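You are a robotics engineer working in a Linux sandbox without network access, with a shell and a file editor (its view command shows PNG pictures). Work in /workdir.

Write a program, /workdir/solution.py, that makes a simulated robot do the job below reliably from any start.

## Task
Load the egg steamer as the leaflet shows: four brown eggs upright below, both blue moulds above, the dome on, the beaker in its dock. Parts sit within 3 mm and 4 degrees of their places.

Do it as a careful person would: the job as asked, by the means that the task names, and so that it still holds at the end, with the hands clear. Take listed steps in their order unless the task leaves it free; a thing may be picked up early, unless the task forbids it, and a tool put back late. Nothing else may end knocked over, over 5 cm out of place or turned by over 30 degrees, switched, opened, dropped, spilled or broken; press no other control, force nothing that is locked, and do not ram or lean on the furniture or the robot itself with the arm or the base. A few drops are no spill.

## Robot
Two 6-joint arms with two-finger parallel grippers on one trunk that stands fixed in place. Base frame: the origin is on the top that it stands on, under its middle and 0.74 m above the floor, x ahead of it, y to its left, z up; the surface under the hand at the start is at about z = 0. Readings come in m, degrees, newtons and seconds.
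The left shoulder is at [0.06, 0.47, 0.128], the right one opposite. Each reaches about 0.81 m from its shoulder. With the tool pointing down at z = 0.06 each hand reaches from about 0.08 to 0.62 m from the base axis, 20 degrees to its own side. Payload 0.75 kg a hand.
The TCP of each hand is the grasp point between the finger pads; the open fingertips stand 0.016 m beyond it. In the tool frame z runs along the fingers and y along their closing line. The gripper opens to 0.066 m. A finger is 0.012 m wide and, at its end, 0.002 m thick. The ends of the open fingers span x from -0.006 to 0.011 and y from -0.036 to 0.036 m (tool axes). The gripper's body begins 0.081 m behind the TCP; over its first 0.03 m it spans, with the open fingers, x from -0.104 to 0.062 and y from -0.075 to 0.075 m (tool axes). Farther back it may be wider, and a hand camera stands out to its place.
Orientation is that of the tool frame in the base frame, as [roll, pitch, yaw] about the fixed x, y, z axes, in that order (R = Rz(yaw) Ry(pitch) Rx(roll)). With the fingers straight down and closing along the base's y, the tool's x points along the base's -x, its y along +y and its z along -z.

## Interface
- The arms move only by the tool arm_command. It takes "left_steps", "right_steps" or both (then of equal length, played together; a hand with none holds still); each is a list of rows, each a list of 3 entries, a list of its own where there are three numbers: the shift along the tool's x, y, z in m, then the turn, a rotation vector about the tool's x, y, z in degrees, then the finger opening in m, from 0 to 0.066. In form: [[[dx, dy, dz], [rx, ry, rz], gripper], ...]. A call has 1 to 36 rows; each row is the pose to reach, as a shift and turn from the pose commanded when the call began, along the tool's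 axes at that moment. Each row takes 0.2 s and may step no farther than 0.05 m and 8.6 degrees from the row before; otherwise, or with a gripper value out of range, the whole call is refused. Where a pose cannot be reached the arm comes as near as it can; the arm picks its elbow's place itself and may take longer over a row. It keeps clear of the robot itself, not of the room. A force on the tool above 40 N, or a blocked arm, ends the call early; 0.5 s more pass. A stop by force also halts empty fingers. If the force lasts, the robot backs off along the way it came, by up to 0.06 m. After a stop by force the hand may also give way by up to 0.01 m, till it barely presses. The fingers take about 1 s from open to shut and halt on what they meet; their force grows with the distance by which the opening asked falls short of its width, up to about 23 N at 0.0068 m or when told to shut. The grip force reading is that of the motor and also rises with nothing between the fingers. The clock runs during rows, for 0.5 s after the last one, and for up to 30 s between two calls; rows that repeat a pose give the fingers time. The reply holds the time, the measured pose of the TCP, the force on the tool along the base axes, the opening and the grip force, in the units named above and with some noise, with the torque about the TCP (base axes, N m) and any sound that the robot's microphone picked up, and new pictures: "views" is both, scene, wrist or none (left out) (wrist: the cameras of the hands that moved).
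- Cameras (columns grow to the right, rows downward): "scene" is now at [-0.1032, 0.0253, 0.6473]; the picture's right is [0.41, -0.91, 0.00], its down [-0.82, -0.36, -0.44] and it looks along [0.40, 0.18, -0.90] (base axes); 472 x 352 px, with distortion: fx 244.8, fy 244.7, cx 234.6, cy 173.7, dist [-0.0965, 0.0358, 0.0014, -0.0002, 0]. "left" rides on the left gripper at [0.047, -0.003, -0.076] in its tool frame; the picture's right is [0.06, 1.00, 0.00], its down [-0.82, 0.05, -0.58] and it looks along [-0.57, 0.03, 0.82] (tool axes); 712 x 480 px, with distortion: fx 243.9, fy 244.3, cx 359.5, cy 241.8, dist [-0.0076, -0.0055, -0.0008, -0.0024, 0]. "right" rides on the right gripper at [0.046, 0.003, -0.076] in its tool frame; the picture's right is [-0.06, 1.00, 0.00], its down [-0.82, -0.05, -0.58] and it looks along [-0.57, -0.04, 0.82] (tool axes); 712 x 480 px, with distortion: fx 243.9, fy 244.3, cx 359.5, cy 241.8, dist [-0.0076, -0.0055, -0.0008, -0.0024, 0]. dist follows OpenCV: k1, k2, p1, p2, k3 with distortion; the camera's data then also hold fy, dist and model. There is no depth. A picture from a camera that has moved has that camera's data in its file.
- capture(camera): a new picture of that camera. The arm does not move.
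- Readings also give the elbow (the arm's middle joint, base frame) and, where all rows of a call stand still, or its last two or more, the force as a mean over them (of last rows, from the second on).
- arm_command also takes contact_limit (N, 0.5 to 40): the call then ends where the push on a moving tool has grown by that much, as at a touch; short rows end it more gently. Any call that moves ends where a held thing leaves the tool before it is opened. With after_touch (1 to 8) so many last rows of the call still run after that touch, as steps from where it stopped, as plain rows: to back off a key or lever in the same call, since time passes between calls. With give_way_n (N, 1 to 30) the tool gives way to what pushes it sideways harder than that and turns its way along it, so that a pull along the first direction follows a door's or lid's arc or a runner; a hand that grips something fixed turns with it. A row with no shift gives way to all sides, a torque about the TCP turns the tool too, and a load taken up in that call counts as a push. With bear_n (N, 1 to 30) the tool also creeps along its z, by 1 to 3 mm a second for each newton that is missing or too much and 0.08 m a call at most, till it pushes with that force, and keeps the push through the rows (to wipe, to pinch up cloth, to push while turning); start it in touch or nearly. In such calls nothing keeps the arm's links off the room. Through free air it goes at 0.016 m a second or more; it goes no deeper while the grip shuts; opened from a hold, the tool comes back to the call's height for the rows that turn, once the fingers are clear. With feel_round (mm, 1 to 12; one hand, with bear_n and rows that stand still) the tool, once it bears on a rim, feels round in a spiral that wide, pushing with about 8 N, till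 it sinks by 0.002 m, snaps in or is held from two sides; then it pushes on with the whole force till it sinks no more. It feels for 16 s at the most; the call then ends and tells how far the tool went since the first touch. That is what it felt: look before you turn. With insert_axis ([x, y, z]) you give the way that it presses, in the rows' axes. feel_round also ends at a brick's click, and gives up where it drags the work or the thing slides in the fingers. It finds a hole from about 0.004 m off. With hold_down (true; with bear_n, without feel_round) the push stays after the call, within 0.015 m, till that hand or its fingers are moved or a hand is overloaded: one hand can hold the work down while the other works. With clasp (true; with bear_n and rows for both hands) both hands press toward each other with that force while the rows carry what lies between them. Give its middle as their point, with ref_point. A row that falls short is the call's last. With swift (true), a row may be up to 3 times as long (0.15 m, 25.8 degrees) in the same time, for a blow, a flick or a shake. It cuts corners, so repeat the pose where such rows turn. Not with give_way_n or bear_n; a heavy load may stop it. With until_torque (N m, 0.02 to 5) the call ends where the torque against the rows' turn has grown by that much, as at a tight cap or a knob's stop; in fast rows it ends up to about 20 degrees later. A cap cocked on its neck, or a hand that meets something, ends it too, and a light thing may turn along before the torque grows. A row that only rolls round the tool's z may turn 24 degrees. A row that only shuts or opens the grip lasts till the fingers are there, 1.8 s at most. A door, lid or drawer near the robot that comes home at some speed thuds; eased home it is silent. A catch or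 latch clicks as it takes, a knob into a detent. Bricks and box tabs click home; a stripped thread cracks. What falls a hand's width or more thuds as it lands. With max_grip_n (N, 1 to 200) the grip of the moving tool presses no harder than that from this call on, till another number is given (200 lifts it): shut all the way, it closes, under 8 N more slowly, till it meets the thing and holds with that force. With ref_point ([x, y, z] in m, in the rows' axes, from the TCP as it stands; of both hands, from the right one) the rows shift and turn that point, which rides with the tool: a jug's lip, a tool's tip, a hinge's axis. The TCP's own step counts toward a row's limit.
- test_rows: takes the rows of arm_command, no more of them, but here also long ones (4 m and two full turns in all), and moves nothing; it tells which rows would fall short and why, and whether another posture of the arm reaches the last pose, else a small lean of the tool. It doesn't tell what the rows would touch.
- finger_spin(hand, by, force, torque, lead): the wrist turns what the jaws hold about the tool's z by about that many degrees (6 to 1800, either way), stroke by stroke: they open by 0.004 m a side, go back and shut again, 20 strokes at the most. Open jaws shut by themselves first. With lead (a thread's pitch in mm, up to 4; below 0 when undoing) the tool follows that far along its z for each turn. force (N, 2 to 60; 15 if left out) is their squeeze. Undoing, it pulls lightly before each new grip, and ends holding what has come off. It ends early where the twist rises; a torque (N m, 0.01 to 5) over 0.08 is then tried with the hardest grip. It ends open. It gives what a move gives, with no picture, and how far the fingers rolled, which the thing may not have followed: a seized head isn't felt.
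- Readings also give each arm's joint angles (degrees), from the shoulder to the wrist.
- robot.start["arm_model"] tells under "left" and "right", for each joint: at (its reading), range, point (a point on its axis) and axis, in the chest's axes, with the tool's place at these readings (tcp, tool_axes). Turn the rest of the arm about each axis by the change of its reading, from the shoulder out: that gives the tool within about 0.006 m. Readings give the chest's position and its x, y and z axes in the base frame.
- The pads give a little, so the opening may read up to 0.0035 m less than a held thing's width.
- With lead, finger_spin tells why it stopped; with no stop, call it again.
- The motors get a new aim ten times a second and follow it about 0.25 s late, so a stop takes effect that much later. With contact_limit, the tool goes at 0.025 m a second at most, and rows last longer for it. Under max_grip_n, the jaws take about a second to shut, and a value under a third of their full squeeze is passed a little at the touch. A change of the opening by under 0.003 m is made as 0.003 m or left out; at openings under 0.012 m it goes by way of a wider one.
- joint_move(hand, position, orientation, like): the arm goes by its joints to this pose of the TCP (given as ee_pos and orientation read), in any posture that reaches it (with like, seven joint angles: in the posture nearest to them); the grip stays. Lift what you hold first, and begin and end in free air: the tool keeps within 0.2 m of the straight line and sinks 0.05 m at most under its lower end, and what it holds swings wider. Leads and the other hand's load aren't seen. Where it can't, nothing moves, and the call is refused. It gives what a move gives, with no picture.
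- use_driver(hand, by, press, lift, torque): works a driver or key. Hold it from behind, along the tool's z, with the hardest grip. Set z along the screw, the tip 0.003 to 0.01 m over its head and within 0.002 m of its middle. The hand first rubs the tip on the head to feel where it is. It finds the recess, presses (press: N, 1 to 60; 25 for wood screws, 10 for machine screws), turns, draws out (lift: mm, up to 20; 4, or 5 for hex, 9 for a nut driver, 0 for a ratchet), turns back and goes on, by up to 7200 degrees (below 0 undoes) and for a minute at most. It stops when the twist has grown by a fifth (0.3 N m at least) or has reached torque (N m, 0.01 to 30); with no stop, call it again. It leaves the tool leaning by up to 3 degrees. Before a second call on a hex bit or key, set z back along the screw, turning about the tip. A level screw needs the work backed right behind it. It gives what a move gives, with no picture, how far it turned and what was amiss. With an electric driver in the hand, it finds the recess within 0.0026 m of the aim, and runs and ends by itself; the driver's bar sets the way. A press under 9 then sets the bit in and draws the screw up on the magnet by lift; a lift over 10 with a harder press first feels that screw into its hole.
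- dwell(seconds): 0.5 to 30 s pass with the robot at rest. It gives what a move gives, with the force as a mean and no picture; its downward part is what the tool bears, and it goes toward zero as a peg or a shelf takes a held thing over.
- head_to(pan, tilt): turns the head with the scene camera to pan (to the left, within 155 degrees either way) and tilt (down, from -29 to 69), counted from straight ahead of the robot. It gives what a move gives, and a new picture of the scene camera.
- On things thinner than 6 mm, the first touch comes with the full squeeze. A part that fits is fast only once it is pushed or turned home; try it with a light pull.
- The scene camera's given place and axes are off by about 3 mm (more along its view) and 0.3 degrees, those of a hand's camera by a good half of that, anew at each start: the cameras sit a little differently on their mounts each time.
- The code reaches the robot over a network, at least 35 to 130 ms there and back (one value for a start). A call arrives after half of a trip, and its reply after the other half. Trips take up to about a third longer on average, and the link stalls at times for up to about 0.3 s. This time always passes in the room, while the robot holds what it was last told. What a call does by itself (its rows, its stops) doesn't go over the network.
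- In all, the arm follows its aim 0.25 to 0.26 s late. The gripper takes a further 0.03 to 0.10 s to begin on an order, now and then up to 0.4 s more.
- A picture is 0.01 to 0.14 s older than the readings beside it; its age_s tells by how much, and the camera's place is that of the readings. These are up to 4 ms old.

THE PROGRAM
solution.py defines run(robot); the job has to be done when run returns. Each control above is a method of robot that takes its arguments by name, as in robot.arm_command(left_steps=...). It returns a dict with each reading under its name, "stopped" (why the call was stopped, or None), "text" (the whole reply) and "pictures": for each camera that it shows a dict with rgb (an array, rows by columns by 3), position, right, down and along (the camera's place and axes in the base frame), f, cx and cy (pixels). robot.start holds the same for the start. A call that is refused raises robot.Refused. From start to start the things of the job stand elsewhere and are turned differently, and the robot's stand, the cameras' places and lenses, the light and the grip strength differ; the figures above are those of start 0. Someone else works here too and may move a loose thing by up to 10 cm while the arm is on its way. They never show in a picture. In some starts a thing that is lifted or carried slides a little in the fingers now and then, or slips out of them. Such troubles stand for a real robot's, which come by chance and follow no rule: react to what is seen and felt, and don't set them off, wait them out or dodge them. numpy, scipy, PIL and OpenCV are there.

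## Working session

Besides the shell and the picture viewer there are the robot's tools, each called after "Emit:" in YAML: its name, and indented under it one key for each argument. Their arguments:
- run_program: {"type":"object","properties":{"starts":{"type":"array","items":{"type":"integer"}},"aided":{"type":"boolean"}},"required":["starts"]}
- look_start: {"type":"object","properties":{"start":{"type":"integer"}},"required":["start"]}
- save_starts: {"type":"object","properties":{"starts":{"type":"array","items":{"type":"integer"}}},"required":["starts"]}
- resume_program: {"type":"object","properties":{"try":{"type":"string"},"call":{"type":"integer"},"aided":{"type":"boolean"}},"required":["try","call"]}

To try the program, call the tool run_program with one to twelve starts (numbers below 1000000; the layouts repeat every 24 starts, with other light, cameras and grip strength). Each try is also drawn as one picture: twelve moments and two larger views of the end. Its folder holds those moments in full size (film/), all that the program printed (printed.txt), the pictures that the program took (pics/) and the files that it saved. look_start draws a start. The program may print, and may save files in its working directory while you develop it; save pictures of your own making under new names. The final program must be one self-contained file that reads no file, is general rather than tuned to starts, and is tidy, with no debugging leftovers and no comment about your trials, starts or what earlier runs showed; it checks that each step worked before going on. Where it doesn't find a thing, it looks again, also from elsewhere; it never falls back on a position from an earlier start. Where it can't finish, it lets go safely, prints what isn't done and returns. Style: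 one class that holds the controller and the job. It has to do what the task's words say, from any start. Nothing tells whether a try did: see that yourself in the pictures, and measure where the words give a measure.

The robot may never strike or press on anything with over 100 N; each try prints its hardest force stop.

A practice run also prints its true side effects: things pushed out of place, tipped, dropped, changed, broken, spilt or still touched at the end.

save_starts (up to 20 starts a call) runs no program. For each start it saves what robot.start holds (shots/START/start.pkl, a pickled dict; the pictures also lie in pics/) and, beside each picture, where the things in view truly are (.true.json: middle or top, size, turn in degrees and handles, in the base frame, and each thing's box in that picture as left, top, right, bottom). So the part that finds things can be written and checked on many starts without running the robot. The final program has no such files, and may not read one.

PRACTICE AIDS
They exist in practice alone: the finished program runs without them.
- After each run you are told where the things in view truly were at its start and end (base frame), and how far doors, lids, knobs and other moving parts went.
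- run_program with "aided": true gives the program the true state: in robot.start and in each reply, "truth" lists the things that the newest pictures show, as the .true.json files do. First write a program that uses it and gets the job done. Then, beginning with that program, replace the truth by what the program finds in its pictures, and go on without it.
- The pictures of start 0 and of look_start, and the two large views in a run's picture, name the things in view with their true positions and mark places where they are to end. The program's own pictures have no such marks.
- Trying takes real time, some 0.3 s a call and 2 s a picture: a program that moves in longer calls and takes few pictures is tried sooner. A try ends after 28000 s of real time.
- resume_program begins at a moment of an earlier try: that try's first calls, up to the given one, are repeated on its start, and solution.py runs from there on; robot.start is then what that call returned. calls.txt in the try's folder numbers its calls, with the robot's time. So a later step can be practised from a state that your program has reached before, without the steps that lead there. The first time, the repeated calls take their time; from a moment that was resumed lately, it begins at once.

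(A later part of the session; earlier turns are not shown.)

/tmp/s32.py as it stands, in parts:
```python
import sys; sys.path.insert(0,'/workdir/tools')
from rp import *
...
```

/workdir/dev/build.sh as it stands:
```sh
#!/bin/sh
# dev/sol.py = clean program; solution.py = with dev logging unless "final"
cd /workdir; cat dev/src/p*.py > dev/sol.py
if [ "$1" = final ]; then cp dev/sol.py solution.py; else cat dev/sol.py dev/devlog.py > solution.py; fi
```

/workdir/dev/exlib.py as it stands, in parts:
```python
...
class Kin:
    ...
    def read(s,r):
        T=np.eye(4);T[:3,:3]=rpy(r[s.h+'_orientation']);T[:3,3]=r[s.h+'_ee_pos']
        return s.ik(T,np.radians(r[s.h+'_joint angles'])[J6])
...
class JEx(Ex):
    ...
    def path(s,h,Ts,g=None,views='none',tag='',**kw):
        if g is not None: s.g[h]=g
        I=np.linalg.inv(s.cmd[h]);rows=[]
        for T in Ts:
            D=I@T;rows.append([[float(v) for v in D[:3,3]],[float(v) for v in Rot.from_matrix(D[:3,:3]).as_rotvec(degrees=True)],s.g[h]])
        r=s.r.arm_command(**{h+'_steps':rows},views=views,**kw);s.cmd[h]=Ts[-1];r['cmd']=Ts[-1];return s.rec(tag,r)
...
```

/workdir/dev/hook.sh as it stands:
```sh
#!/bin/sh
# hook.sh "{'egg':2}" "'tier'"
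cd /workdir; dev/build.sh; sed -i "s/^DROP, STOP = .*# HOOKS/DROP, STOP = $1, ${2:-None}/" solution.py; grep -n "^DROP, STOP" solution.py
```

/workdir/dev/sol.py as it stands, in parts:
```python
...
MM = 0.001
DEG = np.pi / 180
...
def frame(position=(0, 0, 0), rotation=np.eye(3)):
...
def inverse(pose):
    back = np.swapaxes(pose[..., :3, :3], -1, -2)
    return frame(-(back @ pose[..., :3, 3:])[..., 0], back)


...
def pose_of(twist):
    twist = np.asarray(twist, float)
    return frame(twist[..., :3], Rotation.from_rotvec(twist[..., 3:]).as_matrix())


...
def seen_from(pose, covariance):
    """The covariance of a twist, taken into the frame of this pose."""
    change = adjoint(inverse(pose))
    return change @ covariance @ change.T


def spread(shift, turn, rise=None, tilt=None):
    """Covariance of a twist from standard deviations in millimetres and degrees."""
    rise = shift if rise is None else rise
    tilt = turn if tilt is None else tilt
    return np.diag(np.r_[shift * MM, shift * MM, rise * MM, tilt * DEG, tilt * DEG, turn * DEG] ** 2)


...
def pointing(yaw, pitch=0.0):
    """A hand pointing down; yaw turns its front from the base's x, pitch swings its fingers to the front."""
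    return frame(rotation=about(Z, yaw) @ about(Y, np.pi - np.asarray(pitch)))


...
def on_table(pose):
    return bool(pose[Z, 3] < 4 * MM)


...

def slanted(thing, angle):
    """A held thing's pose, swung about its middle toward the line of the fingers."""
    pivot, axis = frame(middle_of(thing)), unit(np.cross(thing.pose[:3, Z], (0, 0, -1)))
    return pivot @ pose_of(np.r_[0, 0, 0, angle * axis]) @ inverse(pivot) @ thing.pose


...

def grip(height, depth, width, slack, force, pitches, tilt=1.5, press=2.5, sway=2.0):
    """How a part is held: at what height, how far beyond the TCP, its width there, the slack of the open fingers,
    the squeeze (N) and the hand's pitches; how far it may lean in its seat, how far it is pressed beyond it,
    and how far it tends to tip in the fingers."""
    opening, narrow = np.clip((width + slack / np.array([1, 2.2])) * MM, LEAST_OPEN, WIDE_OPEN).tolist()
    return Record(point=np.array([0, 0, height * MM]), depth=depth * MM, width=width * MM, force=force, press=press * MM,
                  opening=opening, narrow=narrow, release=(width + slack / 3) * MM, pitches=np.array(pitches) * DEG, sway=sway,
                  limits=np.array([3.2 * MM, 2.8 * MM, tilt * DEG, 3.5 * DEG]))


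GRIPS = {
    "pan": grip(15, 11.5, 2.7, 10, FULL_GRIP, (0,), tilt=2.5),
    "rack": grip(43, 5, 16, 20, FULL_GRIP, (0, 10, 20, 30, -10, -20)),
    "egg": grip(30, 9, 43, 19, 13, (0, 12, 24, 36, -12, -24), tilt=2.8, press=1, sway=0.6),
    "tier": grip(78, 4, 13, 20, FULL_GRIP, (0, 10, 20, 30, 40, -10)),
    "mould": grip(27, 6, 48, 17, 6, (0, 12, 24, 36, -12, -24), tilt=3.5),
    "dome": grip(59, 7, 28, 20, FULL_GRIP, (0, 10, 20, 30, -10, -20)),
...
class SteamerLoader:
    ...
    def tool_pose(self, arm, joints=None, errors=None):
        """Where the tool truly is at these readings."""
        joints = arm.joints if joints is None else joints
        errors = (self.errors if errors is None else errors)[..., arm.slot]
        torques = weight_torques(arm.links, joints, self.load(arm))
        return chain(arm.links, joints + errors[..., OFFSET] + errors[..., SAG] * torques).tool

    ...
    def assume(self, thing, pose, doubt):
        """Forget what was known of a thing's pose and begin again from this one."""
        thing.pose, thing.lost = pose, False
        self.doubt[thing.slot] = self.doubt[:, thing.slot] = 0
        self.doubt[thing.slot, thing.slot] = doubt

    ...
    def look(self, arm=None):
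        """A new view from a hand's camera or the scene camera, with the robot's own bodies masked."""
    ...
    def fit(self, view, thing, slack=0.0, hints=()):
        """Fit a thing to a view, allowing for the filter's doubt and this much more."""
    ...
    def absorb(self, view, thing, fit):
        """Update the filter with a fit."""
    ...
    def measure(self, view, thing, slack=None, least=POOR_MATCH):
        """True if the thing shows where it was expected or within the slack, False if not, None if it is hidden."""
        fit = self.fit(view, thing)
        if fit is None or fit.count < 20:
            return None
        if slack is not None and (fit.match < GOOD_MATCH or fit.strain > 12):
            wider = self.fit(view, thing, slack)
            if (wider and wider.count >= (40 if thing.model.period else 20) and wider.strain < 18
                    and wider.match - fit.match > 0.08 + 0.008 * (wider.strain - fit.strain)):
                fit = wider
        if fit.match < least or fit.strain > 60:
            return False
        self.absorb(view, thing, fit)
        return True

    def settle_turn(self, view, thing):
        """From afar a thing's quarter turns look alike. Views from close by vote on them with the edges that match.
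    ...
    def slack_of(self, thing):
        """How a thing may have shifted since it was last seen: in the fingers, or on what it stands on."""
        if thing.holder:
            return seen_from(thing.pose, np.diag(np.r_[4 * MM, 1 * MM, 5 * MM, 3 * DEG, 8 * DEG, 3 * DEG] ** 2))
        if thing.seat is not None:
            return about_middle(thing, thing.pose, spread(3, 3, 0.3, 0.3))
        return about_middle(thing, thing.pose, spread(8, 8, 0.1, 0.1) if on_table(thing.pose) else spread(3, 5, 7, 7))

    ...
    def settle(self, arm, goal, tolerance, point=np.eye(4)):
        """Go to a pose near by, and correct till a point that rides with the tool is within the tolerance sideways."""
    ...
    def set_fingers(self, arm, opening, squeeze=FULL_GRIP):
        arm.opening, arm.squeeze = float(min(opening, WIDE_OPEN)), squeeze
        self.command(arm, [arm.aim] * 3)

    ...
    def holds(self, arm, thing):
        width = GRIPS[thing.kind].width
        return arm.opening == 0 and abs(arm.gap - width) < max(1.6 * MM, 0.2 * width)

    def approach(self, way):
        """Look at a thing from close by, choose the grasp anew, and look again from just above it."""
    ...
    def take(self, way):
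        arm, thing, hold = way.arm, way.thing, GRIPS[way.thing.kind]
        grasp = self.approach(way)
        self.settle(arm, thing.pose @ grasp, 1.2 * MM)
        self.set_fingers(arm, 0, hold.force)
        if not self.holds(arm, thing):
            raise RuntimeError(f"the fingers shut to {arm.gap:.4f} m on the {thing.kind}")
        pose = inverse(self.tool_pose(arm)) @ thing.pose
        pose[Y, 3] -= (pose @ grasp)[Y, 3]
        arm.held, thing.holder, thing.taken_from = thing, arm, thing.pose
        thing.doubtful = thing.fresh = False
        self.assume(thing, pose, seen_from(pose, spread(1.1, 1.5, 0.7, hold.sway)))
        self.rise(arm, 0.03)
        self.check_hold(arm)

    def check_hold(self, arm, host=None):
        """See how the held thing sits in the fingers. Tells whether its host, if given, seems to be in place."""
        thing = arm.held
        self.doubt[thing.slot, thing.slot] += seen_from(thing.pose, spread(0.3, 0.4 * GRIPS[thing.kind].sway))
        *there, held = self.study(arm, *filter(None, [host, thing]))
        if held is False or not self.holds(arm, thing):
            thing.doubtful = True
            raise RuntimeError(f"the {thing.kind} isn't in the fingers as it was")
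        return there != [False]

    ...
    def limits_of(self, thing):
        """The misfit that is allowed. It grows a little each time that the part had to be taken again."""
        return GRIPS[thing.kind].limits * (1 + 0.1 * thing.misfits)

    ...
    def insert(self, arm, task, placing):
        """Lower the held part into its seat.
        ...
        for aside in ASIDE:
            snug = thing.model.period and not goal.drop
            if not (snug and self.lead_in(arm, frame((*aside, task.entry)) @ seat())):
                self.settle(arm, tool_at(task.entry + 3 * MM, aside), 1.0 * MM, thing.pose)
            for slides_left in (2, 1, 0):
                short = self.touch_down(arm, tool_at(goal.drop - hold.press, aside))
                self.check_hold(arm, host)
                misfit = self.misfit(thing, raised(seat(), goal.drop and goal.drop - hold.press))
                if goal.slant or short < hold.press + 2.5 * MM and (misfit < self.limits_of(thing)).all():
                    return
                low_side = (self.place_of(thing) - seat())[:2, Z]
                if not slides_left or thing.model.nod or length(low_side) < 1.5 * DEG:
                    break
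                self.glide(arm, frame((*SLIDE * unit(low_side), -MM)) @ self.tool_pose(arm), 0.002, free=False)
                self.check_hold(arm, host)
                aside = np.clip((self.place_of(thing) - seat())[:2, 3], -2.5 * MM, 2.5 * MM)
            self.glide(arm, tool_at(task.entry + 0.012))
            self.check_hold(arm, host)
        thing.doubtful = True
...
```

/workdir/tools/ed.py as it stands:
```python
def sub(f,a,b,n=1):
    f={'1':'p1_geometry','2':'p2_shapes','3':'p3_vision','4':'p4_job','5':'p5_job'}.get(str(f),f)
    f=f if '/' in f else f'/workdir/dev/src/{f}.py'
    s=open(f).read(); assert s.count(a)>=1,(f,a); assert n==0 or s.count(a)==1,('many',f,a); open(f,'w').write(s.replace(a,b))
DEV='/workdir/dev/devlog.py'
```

```bash
cd /workdir; cp -r dev/src dev/src_033; cat > /tmp/e34.py <<'EOF'
import sys; sys.path.insert(0,'/workdir/tools')
from ed import *
sub(5,'''        grasp = self.approach(way)
        self.settle(arm, thing.pose @ grasp, 1.2 * MM)
        self.set_fingers(arm, 0, hold.force)
        if not self.holds(arm, thing):
            raise RuntimeError(f"the fingers shut to {arm.gap:.4f} m on the {thing.kind}")
        pose = inverse(self.tool_pose(arm)) @ thing.pose
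        pose[Y, 3] -= (pose @ grasp)[Y, 3]
        arm.held, thing.holder, thing.taken_from = thing, arm, thing.pose
        thing.doubtful = thing.fresh = False
        self.assume(thing, pose, seen_from(pose, spread(1.1, 1.5, 0.7, hold.sway)))
''','''        grasp = self.approach(way)
        for _ in range(3):
            self.settle(arm, thing.pose @ grasp, 1.2 * MM)
            self.measure(self.look(arm), thing)
            if abs((inverse(self.tool_pose(arm)) @ thing.pose @ grasp)[Y, 3]) < (0.6 if hold.tipping else 1.5) * MM:
                break
        self.set_fingers(arm, 0, hold.force)
        if not self.holds(arm, thing):
            raise RuntimeError(f"the fingers shut to {arm.gap:.4f} m on the {thing.kind}")
        pose = inverse(self.tool_pose(arm)) @ thing.pose
        if on_table(thing.pose):
            tip = hold.tipping * (pose @ grasp)[Y, 3] / hold.point[Z]
            pose = pose @ pose_of(np.r_[0, 0, 0, tip * np.cross(pose[Y, :3], (0, 0, 1))])
        pose[Y, 3] -= (pose @ grasp)[Y, 3]
        arm.held, thing.holder, thing.taken_from = thing, arm, thing.pose
        thing.doubtful = thing.fresh = False
        self.assume(thing, pose, in_grip(thing, pose, (1.1, 0.3, 0.7, max(hold.sway, 0.8), hold.sway, 1.5)))
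''')
sub(5,'''        self.doubt[thing.slot, thing.slot] += seen_from(thing.pose, spread(0.3, 0.4 * GRIPS[thing.kind].sway))
''','''        self.doubt[thing.slot, thing.slot] += in_grip(thing, thing.pose, np.r_[0.3, 0.1, 0.3, np.full(3, 0.4 * GRIPS[thing.kind].sway)])
''')
sub(4,'''def slanted(thing, angle):''','''def in_grip(thing, pose, deviations):
    """The doubt of a held thing at this pose, from deviations along and about the tool's axes at the pads."""
    pads = frame((0, 0, GRIPS[thing.kind].depth))
    return seen_from(inverse(pads) @ pose, np.diag((np.repeat([MM, DEG], 3) * deviations) ** 2))


def slanted(thing, angle):''')
sub(4,'''            return seen_from(thing.pose, np.diag(np.r_[4 * MM, 1 * MM, 5 * MM, 3 * DEG, 8 * DEG, 3 * DEG] ** 2))
''','''            return in_grip(thing, thing.pose, (4, 1, 5, 3, 8, 3))
''')
sub(4,'''tilt=1.5, press=2.5, sway=2.0):''','''tilt=1.5, press=2.5, sway=2.0, tipping=0.0):''')
sub(4,'''    and how far it tends to tip in the fingers."""''','''    how far it tends to sway in the fingers, and what share of their push tips it on the table."""''')
sub(4,'''pitches=np.array(pitches) * DEG, sway=sway,
''','''pitches=np.array(pitches) * DEG, sway=sway, tipping=tipping,
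''')
sub(4,'tilt=2.8, press=1, sway=0.6),','tilt=3.6, press=1, sway=0.5, tipping=0.7),')
sub(4,'(0, 12, 24, 36, -12, -24), tilt=3.5),','(0, 12, 24, 36, -12, -24), tilt=2.8),')
sub(4,'''            return False
        self.absorb(view, thing, fit)
''','''            return False
        if fit.strain > 0.25 * fit.count and not np.any(fit.slack):
            return None
        self.absorb(view, thing, fit)
''')
sub(5,'''(misfit < self.limits_of(thing)).all():
                    return
''','''(misfit < self.limits_of(thing))[1:].all():
                    return
''')
EOF
python /tmp/e34.py && dev/hook.sh "{'skip':('pan',)}" "'tier'"; python - <<'EOF'
import sys; sys.path.insert(0,'/workdir/dev')
from sol import *
# sign check of the tipping: egg 1 mm to +y of the tool centre -> pushed toward -y, top leans to -y (tool)
tool=frame((0.3,0,0.039))@pointing(0); egg=frame((0.3,0.001,0)); grasp=frame((0,0,.03))@pointing(0)@frame((0,0,-.009))
pose=inverse(tool)@egg; tip=0.7*(pose@grasp)[Y,3]/.03
p2=pose@pose_of(np.r_[0,0,0,tip*np.cross(pose[Y,:3],(0,0,1))])
print((pose@grasp)[Y,3],(p2@grasp)[Y,3],(tool@p2)[:3,2])
EOF
cat /tmp/s32.py; python /tmp/s32.py 033 | tail -30
```

```text
1912:DROP, STOP = {'skip':('pan',)}, 'tier'
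0.001 9.008257182625335e-05 [ 5.83589557e-33 -2.33312161e-02  9.99727790e-01]
import sys; sys.path.insert(0,'/workdir/tools')
from rp import *
import glob,os,re,collections
C=collections.Counter();N=collections.Counter()
for run in [os.path.basename(d) for p in sys.argv[1:] for d in sorted(glob.glob(f'/workdir/runs/{p}*'))]:
    R=load(run)
    for e in R.EV:
        if e['ev']=='fit':
            f=e['fit'];k=(e['kind']+'*'*e['held'],'S' if not e['arm'] else 'w');N[k]+=1
            if f.strain>min(.4*f.count,25):
                C[k]+=1
                if e['arm']: print(run[1:3],run[9:],e['call'],k[0],f'n{f.count} m{f.match:.2f} s{f.strain:.0f}',np.any(f.slack),np.round(twist_of(inverse(e['guess'])@f.pose)/np.repeat([MM,DEG],3),1))
print({k:(C[k],N[k]) for k in N if C[k]})
33 35 252 base n26 m0.81 s11 False [ 0.7  0.3 -0.7  0.1  0.1  0.6]
33 38 37 base n22 m0.70 s12 False [-2.2 -0.1  2.9  0.1 -0.4 -0. ]
33 44 34 base n20 m0.72 s9 False [-1.9  0.9  2.4  0.1 -0.6  0. ]
33 44 239 base n45 m0.79 s22 False [ 1.  -3.2  4.   1.  -0.2 -0. ]
33 46 95 rack n29 m0.89 s12 False [-0.6  1.   0.3 -0.3  0.7 -0.2]
33 48 262 base n32 m0.45 s14 False [ 1.3 -2.5  3.2  1.   0.1 -0. ]
33 48 266 base n31 m0.45 s20 False [ 1.5 -3.1  3.2  1.3 -0.3  0.1]
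33 49 101 egg* n26 m0.69 s11 False [-2.5  2.5 -0.2  5.7  5.4 -0.4]
33 50 69 egg* n25 m0.62 s10 False [-2.3 -0.7 -0.5 -0.8  5.9 -0.1]
33 50 227 rack n21 m0.97 s25 False [-1.2  1.4  4.2  1.   0.2  0.5]
33 50 262 base n41 m0.53 s17 False [-1.  -3.6 -0.8  0.7  0.4 -0.3]
33 51 267 rack n22 m0.98 s26 False [ 0.7  0.9  6.7 -1.2 -0.5  0.2]
33 52 258 holder n28 m0.86 s47 False [ 4.1 -4.3 -2.8 -0.6 -0.2  0.5]
33 53 158 rack n24 m0.97 s20 False [-2.3  1.4  3.4  0.9  0.3  0.4]
33 53 225 rack n22 m0.98 s16 False [ 0.6 -0.5  4.3 -0.7 -0.7 -0.7]
33 54 36 base n20 m0.72 s8 False [-1.1  0.2  2.6 -0.1 -0.3  0. ]
33 54 40 base n25 m0.61 s10 False [-2.2 -1.   2.  -0.  -0.3 -0.1]
{('base', 'w'): (9, 652), ('base', 'S'): (1, 139), ('egg', 'S'): (3, 209), ('rack', 'w'): (5, 336), ('egg*', 'w'): (2, 160), ('holder', 'w'): (1, 15)}
```

```bash
cd /workdir; dev/build.sh; grep -n "^DROP, STOP" solution.py; python -c "import ast;ast.parse(open('solution.py').read())"; cat tools/fin.py | head -50
```

```text
1912:DROP, STOP = {}, None   # HOOKS
"""fin.py RUNPREFIX : true end state of aided runs against the seats (mm sideways / deg tilt)"""
from rp import *
import glob,os
def check(run):
    R=load(run);T=truth_at(R,len(R.LOG)-1);b=T['base'][0]
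    B=frame(np.r_[b['centre'][:2],0],about(Z,b['yaw']*DEG))@frame((-.023,0,0));out=[]
    for task in STEPS:
        for t in T.get(task.kind,[]):
            c=moved(inverse(B),np.array([t['centre']]))[0]*1e3
            d=length(task.seats[:,:2,3]*1e3-c[:2]).min();z=c[2]-dict(pan=38,rack=75,egg=66.5,tier=99,mould=125,dome=144,beaker=38)[task.kind]
            yaw=abs(wrapped((t['yaw']-b['yaw'])*DEG,np.pi))/DEG if SHAPES[task.kind].period else 0
            bad=d>3 or t['tilt']>3 or abs(z)>2 or yaw>3
            out.append(f"{task.kind[0]}{d:.1f}/{t['tilt']}"+(f"/z{z:.0f}/y{yaw:.0f}!!" if bad else ''))
    return run+' '+' '.join(out)
if __name__=='__main__':
    for p in sys.argv[1:]:
        for d in sorted(glob.glob(f'/workdir/runs/{p}*')): print(check(os.path.basename(d)))
```

Emit:
run_program:
  starts: [50,53,51,55,56,57,58,59,60,61,62,63]
  aided: true

```text
start 50: the program ran to its end; ended at 459 s after 303 calls; force stops 0; side effects: none; picture: runs/034_start50/film.png
truly, at the start (base frame, m): egg steamer base middle [0.386, 0.137, 0.031], turned -91.0 degrees; water pan middle [0.273, 0.353, 0.01], turned -3.0 degrees; egg rack middle [0.427, 0.36, 0.025], turned -91.0 degrees; brown egg middle [0.1, 0.067, 0.028], turned -97.0 degrees; brown egg middle [0.134, -0.088, 0.028], turned 177.0 degrees; brown egg middle [0.135, -0.161, 0.028], turned -17.0 degrees; brown egg middle [0.299, -0.089, 0.031], turned -90.0 degrees; upper tier middle [0.411, -0.072, 0.045], turned -88.0 degrees; blue egg bite mould middle [0.25, 0.198, 0.015], turned 119.0 degrees; blue egg bite mould middle [0.095, 0.153, 0.015], turned -98.0 degrees; steamer dome middle [0.387, 0.519, 0.034], turned 0.0 degrees; water beaker middle [0.166, 0.09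, 0.03], turned 120.0 degrees; wooden egg holder middle [0.265, -0.055, 0.01], turned -90.0 degrees; waffle iron top middle [0.344, -0.24, 0.012], turned -90.0 degrees; leaflet middle [0.616, 0.143, 0.133], turned -91.0 degrees; lamp cap middle [0.205, -0.38, 0.008], turned -90.0 degrees
truly, at the end (base frame, m): egg steamer base middle [0.386, 0.137, 0.031], turned -91.0 degrees; egg rack middle [0.387, 0.159, 0.075], turned -92.0 degrees; brown egg middle [0.358, 0.194, 0.067], turned -108.0 degrees; brown egg middle [0.416, 0.124, 0.066], turned -137.0 degrees; brown egg middle [0.356, 0.126, 0.067], turned 63.0 degrees; upper tier middle [0.387, 0.159, 0.099], turned -91.0 degrees; blue egg bite mould middle [0.388, 0.195, 0.125], turned 104.0 degrees; blue egg bite mould middle [0.387, 0.123, 0.125], turned -68.0 degrees; steamer dome middle [0.387, 0.158, 0.144], turned -91.0 degrees; water beaker middle [0.384, 0.057, 0.038], turned 122.0 degrees; clamp knob middle [0.21, -0.5, 0.011], turned -90.0 degrees; pin cap middle [0.205, -0.44, 0.009], turned -90.0 degrees; lamp cap middle [0.205, -0.38, 0.008], turned -90.0 degrees; lower waffle plate middle [0.305, -0.405, 0.006], turned -90.0 degrees; waffle iron base middle [0.382, -0.59, 0.045], turned -90.0 degrees; upper waffle plate middle [0.44, -0.405, 0.023], turned -90.0 degrees
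The steamer is loaded.
cpu 60.545191414 calls 304 pictures 118

start 53: the program ran to its end; ended at 421 s after 276 calls; force stops 0; side effects: none; picture: runs/034_start53/film.png
truly, at the start (base frame, m): egg steamer base middle [0.349, 0.238, 0.031], turned -88.0 degrees; water pan middle [0.254, 0.446, 0.01], turned 72.0 degrees; egg rack middle [0.419, 0.447, 0.025], turned -90.0 degrees; brown egg middle [0.223, 0.183, 0.028], turned -158.0 degrees; brown egg middle [0.149, -0.049, 0.028], turned -29.0 degrees; brown egg middle [0.231, 0.011, 0.031], turned -90.0 degrees; brown egg middle [0.299, 0.011, 0.031], turned -90.0 degrees; upper tier middle [0.546, 0.046, 0.045], turned -84.0 degrees; blue egg bite mould middle [0.103, 0.261, 0.015], turned 178.0 degrees; blue egg bite mould middle [0.213, 0.264, 0.015], turned -14.0 degrees; steamer dome middle [0.295, 0.61, 0.034], turned 4.0 degrees; water beaker middle [0.151, 0.072, 0.03], turned 164.0 degrees; waffle iron base middle [0.382, -0.49, 0.045], turned -90.0 degrees; leaflet middle [0.619, -0.46, 0.133], turned -90.0 degrees; upper waffle plate middle [0.44, -0.305, 0.023], turned -90.0 degrees; lower waffle plate middle [0.305, -0.305, 0.006], turned -90.0 degrees
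truly, at the end (base frame, m): egg steamer base middle [0.349, 0.238, 0.031], turned -88.0 degrees; water pan middle [0.347, 0.262, 0.038], turned 92.0 degrees; egg rack middle [0.348, 0.26, 0.075], turned -88.0 degrees; brown egg middle [0.379, 0.227, 0.066], turned -158.0 degrees; brown egg middle [0.317, 0.293, 0.067], turned 10.0 degrees; brown egg middle [0.319, 0.225, 0.067], turned -14.0 degrees; upper tier middle [0.349, 0.26, 0.099], turned -88.0 degrees; blue egg bite mould middle [0.35, 0.225, 0.125], turned -157.0 degrees; blue egg bite mould middle [0.348, 0.296, 0.125], turned -39.0 degrees; steamer dome middle [0.349, 0.26, 0.144], turned -88.0 degrees; water beaker middle [0.352, 0.158, 0.038], turned 159.0 degrees; clamp knob middle [0.21, -0.4, 0.011], turned -90.0 degrees; waffle iron base middle [0.382, -0.49, 0.045], turned -90.0 degrees; pin cap middle [0.205, -0.34, 0.009], turned -90.0 degrees; drip tray middle [0.267, -0.64, 0.01], turned -90.0 degrees; lower waffle plate middle [0.305, -0.305, 0.006], turned -90.0 degrees
The steamer is loaded.
cpu 59.55710493 calls 277 pictures 108

start 51: the program ran to its end; ended at 421 s after 282 calls; force stops 0; side effects: none; picture: runs/034_start51/film.png
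truly, at the start (base frame, m): egg steamer base middle [0.39, 0.128, 0.031], turned -94.0 degrees; water pan middle [0.253, 0.327, 0.01], turned -91.0 degrees; egg rack middle [0.413, 0.327, 0.025], turned -97.0 degrees; brown egg middle [0.159, 0.103, 0.028], turned -129.0 degrees; brown egg middle [0.125, -0.093, 0.028], turned -163.0 degrees; brown egg middle [0.106, -0.008, 0.028], turned 42.0 degrees; brown egg middle [0.212, -0.177, 0.028], turned 129.0 degrees; upper tier middle [0.415, -0.08, 0.045], turned -87.0 degrees; blue egg bite mould middle [0.219, 0.209, 0.015], turned -5.0 degrees; blue egg bite mould middle [0.233, 0.111, 0.015], turned -96.0 degrees; steamer dome middle [0.426, 0.514, 0.034], turned -19.0 degrees; water beaker middle [0.132, 0.292, 0.03], turned 96.0 degrees; wooden egg holder middle [0.265, -0.055, 0.01], turned -90.0 degrees; waffle iron top middle [0.344, -0.24, 0.012], turned -90.0 degrees; leaflet middle [0.612, 0.106, 0.133], turned -90.0 degrees; lamp cap middle [0.205, -0.38, 0.008], turned -90.0 degrees
truly, at the end (base frame, m): egg steamer base middle [0.39, 0.128, 0.031], turned -94.0 degrees; egg rack middle [0.39, 0.151, 0.075], turned -94.0 degrees; brown egg middle [0.362, 0.186, 0.066], turned -94.0 degrees; brown egg middle [0.358, 0.119, 0.067], turned -87.0 degrees; upper tier middle [0.391, 0.151, 0.099], turned -95.0 degrees; blue egg bite mould middle [0.388, 0.116, 0.125], turned -2.0 degrees; blue egg bite mould middle [0.393, 0.188, 0.125], turned -107.0 degrees; steamer dome middle [0.39, 0.151, 0.144], turned -95.0 degrees; water beaker middle [0.384, 0.048, 0.038], turned 47.0 degrees; clamp knob middle [0.21, -0.5, 0.011], turned -90.0 degrees; pin cap middle [0.205, -0.44, 0.009], turned -90.0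 degrees; lower waffle plate middle [0.305, -0.405, 0.006], turned -90.0 degrees; lamp cap middle [0.205, -0.38, 0.008], turned -90.0 degrees; waffle iron base middle [0.382, -0.59, 0.045], turned -90.0 degrees; upper waffle plate middle [0.44, -0.405, 0.023], turned -90.0 degrees; waffle iron top middle [0.344, -0.24, 0.012], turned -90.0 degrees
The steamer is loaded.
cpu 62.596911065 calls 283 pictures 109

start 55: the program ran to its end; ended at 436 s after 286 calls; force stops 0; side effects: none; picture: runs/034_start55/film.png
truly, at the start (base frame, m): egg steamer base middle [0.335, 0.249, 0.031], turned -93.0 degrees; water pan middle [0.265, 0.435, 0.01], turned -90.0 degrees; egg rack middle [0.415, 0.448, 0.025], turned -89.0 degrees; brown egg middle [0.246, 0.062, 0.031], turned -85.0 degrees; brown egg middle [0.314, 0.069, 0.031], turned -85.0 degrees; brown egg middle [0.252, -0.006, 0.031], turned -85.0 degrees; brown egg middle [0.057, 0.111, 0.028], turned 175.0 degrees; upper tier middle [0.43, 0.03, 0.045], turned -90.0 degrees; blue egg bite mould middle [0.204, 0.319, 0.015], turned 125.0 degrees; blue egg bite mould middle [0.189, 0.167, 0.015], turned -2.0 degrees; steamer dome middle [0.31, 0.609, 0.034], turned -9.0 degrees; water beaker middle [0.129, 0.238, 0.03], turned -91.0 degrees; waffle iron base middle [0.382, -0.49, 0.045], turned -90.0 degrees; leaflet middle [0.619, -0.46, 0.133], turned -90.0 degrees; upper waffle plate middle [0.44, -0.305, 0.023], turned -90.0 degrees; lower waffle plate middle [0.305, -0.305, 0.006], turned -90.0 degrees
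truly, at the end (base frame, m): egg steamer base middle [0.335, 0.249, 0.031], turned -93.0 degrees; water pan middle [0.336, 0.273, 0.038], turned -93.0 degrees; egg rack middle [0.337, 0.272, 0.075], turned -93.0 degrees; brown egg middle [0.305, 0.239, 0.067], turned -20.0 degrees; brown egg middle [0.365, 0.236, 0.067], turned -63.0 degrees; brown egg middle [0.308, 0.307, 0.066], turned -138.0 degrees; upper tier middle [0.337, 0.271, 0.099], turned -93.0 degrees; blue egg bite mould middle [0.338, 0.307, 0.125], turned 118.0 degrees; blue egg bite mould middle [0.334, 0.235, 0.125], turned 2.0 degrees; steamer dome middle [0.336, 0.27, 0.144], turned -93.0 degrees; water beaker middle [0.331, 0.168, 0.038], turned -101.0 degrees; clamp knob middle [0.21, -0.4, 0.011], turned -90.0 degrees; waffle iron base middle [0.382, -0.49, 0.045], turned -90.0 degrees; pin cap middle [0.205, -0.34, 0.009], turned -90.0 degrees; drip tray middle [0.267, -0.64, 0.01], turned -90.0 degrees; lower waffle plate middle [0.305, -0.305, 0.006], turned -90.0 degrees
Trouble: the left arm was stopped: stopped in row 4 (left hand): the held thing left the tool; the commanded pose is now the measured one
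The steamer is loaded.
cpu 74.227211534 calls 287 pictures 113

start 56: the program ran to its end; ended at 383 s after 266 calls; force stops 0; side effects: none; picture: runs/034_start56/film.png
truly, at the start (base frame, m): egg steamer base middle [0.349, 0.232, 0.031], turned -93.0 degrees; water pan middle [0.223, 0.439, 0.01], turned 93.0 degrees; egg rack middle [0.42, 0.44, 0.025], turned -90.0 degrees; brown egg middle [0.228, 0.19, 0.028], turned 94.0 degrees; brown egg middle [0.299, 0.079, 0.031], turned -90.0 degrees; brown egg middle [0.06, 0.123, 0.028], turned 8.0 degrees; brown egg middle [0.138, 0.064, 0.028], turned -22.0 degrees; upper tier middle [0.431, 0.029, 0.045], turned -89.0 degrees; blue egg bite mould middle [0.199, 0.267, 0.015], turned 5.0 degrees; blue egg bite mould middle [0.143, -0.03, 0.015], turned -171.0 degrees; steamer dome middle [0.357, 0.616, 0.034], turned 143.0 degrees; water beaker middle [0.123, 0.184, 0.03], turned -59.0 degrees; waffle iron base middle [0.382, -0.49, 0.045], turned -90.0 degrees; leaflet middle [0.619, -0.46, 0.133], turned -90.0 degrees; upper waffle plate middle [0.44, -0.305, 0.023], turned -90.0 degrees; lower waffle plate middle [0.305, -0.305, 0.006], turned -90.0 degrees
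truly, at the end (base frame, m): egg steamer base middle [0.349, 0.232, 0.031], turned -93.0 degrees; egg rack middle [0.351, 0.255, 0.075], turned -93.0 degrees; brown egg middle [0.319, 0.223, 0.066], turned -27.0 degrees; brown egg middle [0.379, 0.22, 0.066], turned 42.0 degrees; brown egg middle [0.323, 0.291, 0.066], turned 19.0 degrees; upper tier middle [0.351, 0.253, 0.099], turned -93.0 degrees; blue egg bite mould middle [0.353, 0.29, 0.125], turned 19.0 degrees; blue egg bite mould middle [0.349, 0.218, 0.125], turned -158.0 degrees; steamer dome middle [0.351, 0.253, 0.144], turned 87.0 degrees; water beaker middle [0.345, 0.151, 0.038], turned -68.0 degrees; clamp knob middle [0.21, -0.4, 0.011], turned -90.0 degrees; waffle iron base middle [0.382, -0.49, 0.045], turned -90.0 degrees; pin cap middle [0.205, -0.34, 0.009], turned -90.0 degrees; lower waffle plate middle [0.305, -0.305, 0.006], turned -90.0 degrees; drip tray middle [0.267, -0.64, 0.01], turned -90.0 degrees; lamp cap middle [0.205, -0.28, 0.008], turned -90.0 degrees
The steamer is loaded.
cpu 56.336413371 calls 267 pictures 106

start 57: the program ran to its end; ended at 425 s after 270 calls; force stops 0; side effects: none; picture: runs/034_start57/film.png
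truly, at the start (base frame, m): egg steamer base middle [0.389, 0.19, 0.031], turned -84.0 degrees; water pan middle [0.264, 0.383, 0.01], turned -92.0 degrees; egg rack middle [0.422, 0.414, 0.025], turned -94.0 degrees; brown egg middle [0.129, 0.123, 0.028], turned 7.0 degrees; brown egg middle [0.079, 0.056, 0.028], turned -110.0 degrees; brown egg middle [0.223, -0.044, 0.031], turned -80.0 degrees; brown egg middle [0.14, -0.122, 0.028], turned 5.0 degrees; upper tier middle [0.415, -0.011, 0.045], turned -88.0 degrees; blue egg bite mould middle [0.105, 0.261, 0.015], turned -93.0 degrees; blue egg bite mould middle [0.233, 0.24, 0.015], turned -130.0 degrees; steamer dome middle [0.249, 0.55, 0.034], turned 154.0 degrees; water beaker middle [0.245, 0.112, 0.03], turned 52.0 degrees; waffle iron base middle [0.382, -0.54, 0.045], turned -90.0 degrees; upper waffle plate middle [0.44, -0.355, 0.023], turned -90.0 degrees; lower waffle plate middle [0.305, -0.355, 0.006], turned -90.0 degrees; leaflet middle [0.619, -0.51, 0.133], turned -90.0 degrees
truly, at the end (base frame, m): egg steamer base middle [0.389, 0.19, 0.031], turned -84.0 degrees; water pan middle [0.388, 0.212, 0.038], turned -84.0 degrees; egg rack middle [0.388, 0.212, 0.075], turned -84.0 degrees; brown egg middle [0.354, 0.243, 0.067], turned 46.0 degrees; brown egg middle [0.421, 0.182, 0.066], turned -148.0 degrees; brown egg middle [0.362, 0.175, 0.066], turned 72.0 degrees; upper tier middle [0.388, 0.212, 0.099], turned -84.0 degrees; blue egg bite mould middle [0.392, 0.176, 0.125], turned -70.0 degrees; blue egg bite mould middle [0.384, 0.248, 0.125], turned -115.0 degrees; steamer dome middle [0.388, 0.211, 0.144], turned 96.0 degrees; water beaker middle [0.398, 0.11, 0.038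], turned 4.0 degrees; clamp knob middle [0.21, -0.45, 0.011], turned -90.0 degrees; pin cap middle [0.205, -0.39, 0.009], turned -90.0 degrees; waffle iron base middle [0.382, -0.54, 0.045], turned -90.0 degrees; lower waffle plate middle [0.305, -0.355, 0.006], turned -90.0 degrees; lamp cap middle [0.205, -0.33, 0.008], turned -90.0 degrees
The steamer is loaded.
cpu 56.642299984 calls 271 pictures 107

start 58: the program ran to its end; ended at 417 s after 265 calls; force stops 0; side effects: none; picture: runs/034_start58/film.png
truly, at the start (base frame, m): egg steamer base middle [0.368, 0.238, 0.031], turned -96.0 degrees; water pan middle [0.265, 0.435, 0.01], turned -90.0 degrees; egg rack middle [0.42, 0.44, 0.025], turned -90.0 degrees; brown egg middle [0.221, 0.262, 0.028], turned -22.0 degrees; brown egg middle [0.115, 0.207, 0.028], turned 154.0 degrees; brown egg middle [0.231, 0.011, 0.031], turned -90.0 degrees; brown egg middle [0.299, 0.011, 0.031], turned -90.0 degrees; upper tier middle [0.415, 0.024, 0.045], turned -98.0 degrees; blue egg bite mould middle [0.135, 0.126, 0.015], turned 63.0 degrees; blue egg bite mould middle [0.112, -0.021, 0.015], turned -37.0 degrees; steamer dome middle [0.299, 0.615, 0.034], turned 43.0 degrees; water beaker middle [0.16, 0.382, 0.03], turned 92.0 degrees; waffle iron base middle [0.382, -0.49, 0.045], turned -90.0 degrees; leaflet middle [0.619, -0.46, 0.133], turned -90.0 degrees; upper waffle plate middle [0.44, -0.305, 0.023], turned -90.0 degrees; clamp knob middle [0.21, -0.4, 0.011], turned -90.0 degrees
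truly, at the end (base frame, m): egg steamer base middle [0.368, 0.237, 0.031], turned -96.0 degrees; water pan middle [0.371, 0.261, 0.038], turned -96.0 degrees; egg rack middle [0.37, 0.26, 0.075], turned -96.0 degrees; brown egg middle [0.344, 0.297, 0.067], turned 9.0 degrees; brown egg middle [0.397, 0.223, 0.067], turned -168.0 degrees; brown egg middle [0.337, 0.229, 0.066], turned -53.0 degrees; upper tier middle [0.371, 0.259, 0.099], turned -96.0 degrees; blue egg bite mould middle [0.367, 0.224, 0.125], turned 79.0 degrees; blue egg bite mould middle [0.374, 0.296, 0.125], turned -55.0 degrees; steamer dome middle [0.372, 0.259, 0.144], turned -96.0 degrees; water beaker middle [0.361, 0.158, 0.038], turned 63.0 degrees; clamp knob middle [0.21, -0.4, 0.011], turned -90.0 degrees; waffle iron base middle [0.382, -0.49, 0.045], turned -90.0 degrees; pin cap middle [0.205, -0.34, 0.009], turned -90.0 degrees; drip tray middle [0.267, -0.64, 0.01], turned -90.0 degrees; lower waffle plate middle [0.305, -0.305, 0.006], turned -90.0 degrees
The steamer is loaded.
cpu 57.356961737 calls 266 pictures 106

start 59: the program ran to its end; ended at 444 s after 314 calls; force stops 0; side effects: none; picture: runs/034_start59/film.png
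truly, at the start (base frame, m): egg steamer base middle [0.391, 0.229, 0.031], turned -86.0 degrees; water pan middle [0.272, 0.435, 0.01], turned -93.0 degrees; egg rack middle [0.42, 0.44, 0.025], turned -90.0 degrees; brown egg middle [0.243, 0.252, 0.028], turned 115.0 degrees; brown egg middle [0.116, 0.073, 0.028], turned 52.0 degrees; brown egg middle [0.243, -0.01, 0.031], turned -87.0 degrees; brown egg middle [0.203, -0.104, 0.028], turned 5.0 degrees; upper tier middle [0.43, 0.03, 0.045], turned -90.0 degrees; blue egg bite mould middle [0.124, 0.356, 0.015], turned 118.0 degrees; blue egg bite mould middle [0.138, 0.253, 0.015], turned -44.0 degrees; steamer dome middle [0.335, 0.616, 0.034], turned -146.0 degrees; water beaker middle [0.223, 0.174, 0.03], turned -23.0 degrees; waffle iron base middle [0.382, -0.49, 0.045], turned -90.0 degrees; leaflet middle [0.619, -0.46, 0.133], turned -90.0 degrees; upper waffle plate middle [0.44, -0.305, 0.023], turned -90.0 degrees; lower waffle plate middle [0.305, -0.305, 0.006], turned -90.0 degrees
truly, at the end (base frame, m): egg steamer base middle [0.391, 0.229, 0.031], turned -86.0 degrees; water pan middle [0.389, 0.253, 0.038], turned -86.0 degrees; egg rack middle [0.39, 0.251, 0.075], turned -86.0 degrees; brown egg middle [0.358, 0.283, 0.067], turned 128.0 degrees; brown egg middle [0.422, 0.219, 0.066], turned 94.0 degrees; brown egg middle [0.362, 0.215, 0.067], turned 82.0 degrees; upper tier middle [0.39, 0.251, 0.099], turned -86.0 degrees; blue egg bite mould middle [0.388, 0.288, 0.125], turned 93.0 degrees; blue egg bite mould middle [0.393, 0.215, 0.125], turned -25.0 degrees; steamer dome middle [0.391, 0.251, 0.144], turned 94.0 degrees; water beaker middle [0.397, 0.148, 0.038], turned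 -57.0 degrees; clamp knob middle [0.21, -0.4, 0.011], turned -90.0 degrees; waffle iron base middle [0.382, -0.49, 0.045], turned -90.0 degrees; pin cap middle [0.205, -0.34, 0.009], turned -90.0 degrees; drip tray middle [0.267, -0.64, 0.01], turned -90.0 degrees; lower waffle plate middle [0.305, -0.305, 0.006], turned -90.0 degrees
Trouble: the left arm was stopped: stopped in row 3 (left hand): the held thing left the tool; the commanded pose is now the measured one
Trouble: the mould doesn't sit well
The steamer is loaded.
cpu 61.977634994 calls 315 pictures 122

start 60: the program ran to its end; ended at 457 s after 309 calls; force stops 0; side effects: none; picture: runs/034_start60/film.png
truly, at the start (base frame, m): egg steamer base middle [0.386, 0.129, 0.031], turned -85.0 degrees; water pan middle [0.27, 0.346, 0.01], turned 76.0 degrees; egg rack middle [0.42, 0.34, 0.025], turned -90.0 degrees; brown egg middle [0.165, 0.004, 0.028], turned -9.0 degrees; brown egg middle [0.062, -0.088, 0.028], turned -62.0 degrees; brown egg middle [0.165, 0.212, 0.028], turned 49.0 degrees; brown egg middle [0.305, -0.116, 0.031], turned -89.0 degrees; upper tier middle [0.432, -0.072, 0.045], turned -89.0 degrees; blue egg bite mould middle [0.167, 0.127, 0.015], turned -10.0 degrees; blue egg bite mould middle [0.068, 0.243, 0.015], turned 102.0 degrees; steamer dome middle [0.399, 0.523, 0.034], turned 4.0 degrees; water beaker middle [0.257, 0.213, 0.03], turned 24.0 degrees; wooden egg holder middle [0.27, -0.083, 0.01], turned -89.0 degrees; leaflet middle [0.614, 0.189, 0.133], turned -91.0 degrees; waffle iron top middle [0.344, -0.24, 0.012], turned -90.0 degrees; lamp cap middle [0.205, -0.38, 0.008], turned -90.0 degrees
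truly, at the end (base frame, m): egg steamer base middle [0.385, 0.129, 0.031], turned -85.0 degrees; egg rack middle [0.382, 0.152, 0.075], turned -85.0 degrees; brown egg middle [0.35, 0.184, 0.067], turned 18.0 degrees; brown egg middle [0.41, 0.189, 0.067], turned 42.0 degrees; brown egg middle [0.355, 0.116, 0.067], turned 24.0 degrees; upper tier middle [0.383, 0.152, 0.099], turned -86.0 degrees; blue egg bite mould middle [0.38, 0.189, 0.125], turned 11.0 degrees; blue egg bite mould middle [0.386, 0.117, 0.125], turned 145.0 degrees; steamer dome middle [0.383, 0.151, 0.144], turned -86.0 degrees; water beaker middle [0.392, 0.05, 0.038], turned 29.0 degrees; clamp knob middle [0.21, -0.5, 0.011], turned -90.0 degrees; pin cap middle [0.205, -0.44, 0.009], turned -90.0 degrees; lamp cap middle [0.205, -0.38, 0.008], turned -90.0 degrees; lower waffle plate middle [0.305, -0.405, 0.006], turned -90.0 degrees; waffle iron base middle [0.382, -0.59, 0.045], turned -90.0 degrees; upper waffle plate middle [0.44, -0.405, 0.023], turned -90.0 degrees
The steamer is loaded.
cpu 62.627952002 calls 310 pictures 117

start 61: the program ran to its end; ended at 475 s after 310 calls; force stops 0; side effects: none; picture: runs/034_start61/film.png
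truly, at the start (base frame, m): egg steamer base middle [0.384, 0.135, 0.031], turned -90.0 degrees; water pan middle [0.28, 0.34, 0.01], turned -91.0 degrees; egg rack middle [0.427, 0.327, 0.025], turned -92.0 degrees; brown egg middle [0.16, 0.138, 0.028], turned 56.0 degrees; brown egg middle [0.091, 0.13, 0.028], turned 174.0 degrees; brown egg middle [0.154, 0.215, 0.028], turned -139.0 degrees; brown egg middle [0.138, -0.091, 0.028], turned 19.0 degrees; upper tier middle [0.416, -0.072, 0.045], turned -99.0 degrees; blue egg bite mould middle [0.229, 0.212, 0.015], turned -89.0 degrees; blue egg bite mould middle [0.24, 0.118, 0.015], turned -92.0 degrees; steamer dome middle [0.383, 0.517, 0.034], turned -44.0 degrees; water beaker middle [0.237, 0.052, 0.03], turned -109.0 degrees; wooden egg holder middle [0.265, -0.055, 0.01], turned -90.0 degrees; leaflet middle [0.613, 0.166, 0.133], turned -88.0 degrees; waffle iron top middle [0.344, -0.24, 0.012], turned -90.0 degrees; lamp cap middle [0.205, -0.38, 0.008], turned -90.0 degrees
truly, at the end (base frame, m): egg steamer base middle [0.384, 0.135, 0.031], turned -90.0 degrees; egg rack middle [0.385, 0.158, 0.075], turned -90.0 degrees; brown egg middle [0.355, 0.192, 0.067], turned 56.0 degrees; brown egg middle [0.354, 0.124, 0.067], turned 98.0 degrees; upper tier middle [0.385, 0.157, 0.099], turned -90.0 degrees; blue egg bite mould middle [0.385, 0.193, 0.125], turned -81.0 degrees; blue egg bite mould middle [0.384, 0.121, 0.125], turned -107.0 degrees; steamer dome middle [0.385, 0.156, 0.144], turned -90.0 degrees; water beaker middle [0.384, 0.055, 0.038], turned -104.0 degrees; clamp knob middle [0.21, -0.5, 0.011], turned -90.0 degrees; pin cap middle [0.205, -0.44, 0.009], turned -90.0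 degrees; lamp cap middle [0.205, -0.38, 0.008], turned -90.0 degrees; lower waffle plate middle [0.305, -0.405, 0.006], turned -90.0 degrees; waffle iron base middle [0.382, -0.59, 0.045], turned -90.0 degrees; upper waffle plate middle [0.44, -0.405, 0.023], turned -90.0 degrees; waffle iron top middle [0.344, -0.24, 0.012], turned -90.0 degrees
The steamer is loaded.
cpu 64.021578178 calls 311 pictures 119

start 62: the program ran to its end; ended at 369 s after 185 calls; force stops 0; side effects: none; picture: runs/034_start62/film.png
truly, at the start (base frame, m): egg steamer base middle [0.379, 0.23, 0.031], turned -93.0 degrees; water pan middle [0.259, 0.434, 0.01], turned -103.0 degrees; egg rack middle [0.416, 0.444, 0.025], turned -88.0 degrees; brown egg middle [0.128, 0.307, 0.028], turned -29.0 degrees; brown egg middle [0.165, 0.126, 0.028], turned 6.0 degrees; brown egg middle [0.259, 0.252, 0.028], turned 95.0 degrees; brown egg middle [0.079, 0.106, 0.028], turned 23.0 degrees; upper tier middle [0.409, 0.03, 0.045], turned -92.0 degrees; blue egg bite mould middle [0.23, 0.315, 0.015], turned -90.0 degrees; blue egg bite mould middle [0.194, -0.1, 0.015], turned 8.0 degrees; steamer dome middle [0.295, 0.623, 0.034], turned 89.0 degrees; water beaker middle [0.235, 0.163, 0.03], turned -97.0 degrees; waffle iron base middle [0.382, -0.49, 0.045], turned -90.0 degrees; leaflet middle [0.619, -0.46, 0.133], turned -90.0 degrees; upper waffle plate middle [0.44, -0.305, 0.023], turned -90.0 degrees; lower waffle plate middle [0.305, -0.305, 0.006], turned -90.0 degrees
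truly, at the end (base frame, m): egg steamer base middle [0.379, 0.23, 0.031], turned -93.0 degrees; water pan middle [0.382, 0.253, 0.038], turned -93.0 degrees; egg rack middle [0.381, 0.252, 0.075], turned -93.0 degrees; brown egg middle [0.353, 0.287, 0.066], turned -1.0 degrees; brown egg middle [0.413, 0.284, 0.067], turned 96.0 degrees; brown egg middle [0.278, 0.294, 0.022], turned -167.0 degrees; brown egg middle [0.409, 0.216, 0.066], turned 87.0 degrees; upper tier middle [0.409, 0.03, 0.045], turned -92.0 degrees; blue egg bite mould middle [0.23, 0.316, 0.015], turned -85.0 degrees; blue egg bite mould middle [0.194, -0.1, 0.015], turned 8.0 degrees; steamer dome middle [0.295, 0.623, 0.034], turned 89.0 degrees; water beaker middle [0.235, 0.163, 0.03], turned -97.0 degrees; clamp knob middle [0.21, -0.4, 0.011], turned -90.0 degrees; waffle iron base middle [0.382, -0.49, 0.045], turned -90.0 degrees; pin cap middle [0.205, -0.34, 0.009], turned -90.0 degrees; drip tray middle [0.267, -0.64, 0.01], turned -90.0 degrees
Trouble: the left arm was stopped: stopped in row 4 (left hand): the held thing left the tool; the commanded pose is now the measured one
Trouble: there is no way to bring the egg to its place
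Trouble: there is no way to bring the egg to its place
Trouble: the egg can't be taken as planned
Trouble: there is no way to bring the egg to its place
Trouble: there is no way to bring the egg to its place
Trouble: there is no way to bring the egg to its place
Trouble: there is no way to bring the egg to its place
Trouble: there is no way to bring the egg to its place
Trouble: there is no way to bring the egg to its place
Trouble: there is no way to bring the egg to its place
Trouble: there is no way to bring the egg to its place
Trouble: there is no way to bring the egg to its place
Trouble: there is no way to bring the egg to its place
Trouble: there is no way to bring the egg to its place
Trouble: there is no way to bring the egg to its place
Trouble: there is no way to bring the egg to its place
Trouble: there is no way to bring the egg to its place
Not done: egg, tier, mould, dome, beaker.
cpu 119.941256033 calls 186 pictures 86

start 63: the program ran to its end; ended at 469 s after 304 calls; force stops 0; side effects: none; picture: runs/034_start63/film.png
truly, at the start (base frame, m): egg steamer base middle [0.349, 0.137, 0.031], turned -85.0 degrees; water pan middle [0.262, 0.363, 0.01], turned -101.0 degrees; egg rack middle [0.42, 0.34, 0.025], turned -90.0 degrees; brown egg middle [0.152, 0.147, 0.028], turned 16.0 degrees; brown egg middle [0.132, -0.147, 0.028], turned -75.0 degrees; brown egg middle [0.105, -0.042, 0.028], turned 17.0 degrees; brown egg middle [0.211, -0.197, 0.028], turned 116.0 degrees; upper tier middle [0.427, -0.094, 0.045], turned -91.0 degrees; blue egg bite mould middle [0.217, 0.231, 0.015], turned 21.0 degrees; blue egg bite mould middle [0.096, 0.274, 0.015], turned -102.0 degrees; steamer dome middle [0.35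, 0.519, 0.034], turned -7.0 degrees; water beaker middle [0.224, 0.124, 0.03], turned -20.0 degrees; wooden egg holder middle [0.265, -0.055, 0.01], turned -90.0 degrees; waffle iron top middle [0.344, -0.24, 0.012], turned -90.0 degrees; leaflet middle [0.612, 0.195, 0.133], turned -92.0 degrees; lamp cap middle [0.205, -0.38, 0.008], turned -90.0 degrees
truly, at the end (base frame, m): egg steamer base middle [0.349, 0.137, 0.031], turned -85.0 degrees; egg rack middle [0.348, 0.16, 0.075], turned -85.0 degrees; brown egg middle [0.321, 0.123, 0.067], turned 11.0 degrees; brown egg middle [0.316, 0.191, 0.067], turned 41.0 degrees; upper tier middle [0.348, 0.159, 0.099], turned -86.0 degrees; blue egg bite mould middle [0.351, 0.124, 0.125], turned 26.0 degrees; blue egg bite mould middle [0.346, 0.195, 0.125], turned -74.0 degrees; steamer dome middle [0.349, 0.158, 0.144], turned -86.0 degrees; water beaker middle [0.356, 0.057, 0.038], turned -3.0 degrees; clamp knob middle [0.21, -0.5, 0.011], turned -90.0 degrees; pin cap middle [0.205, -0.44, 0.009], turned -90.0 degrees; lower waffle plate middle [0.305, -0.405, 0.006], turned -90.0 degrees; lamp cap middle [0.205, -0.38, 0.008], turned -90.0 degrees; waffle iron base middle [0.382, -0.59, 0.045], turned -90.0 degrees; upper waffle plate middle [0.44, -0.405, 0.023], turned -90.0 degrees; waffle iron top middle [0.344, -0.24, 0.012], turned -90.0 degrees
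Trouble: the beaker isn't where it was
The steamer is loaded.
cpu 66.715751367 calls 305 pictures 118
```

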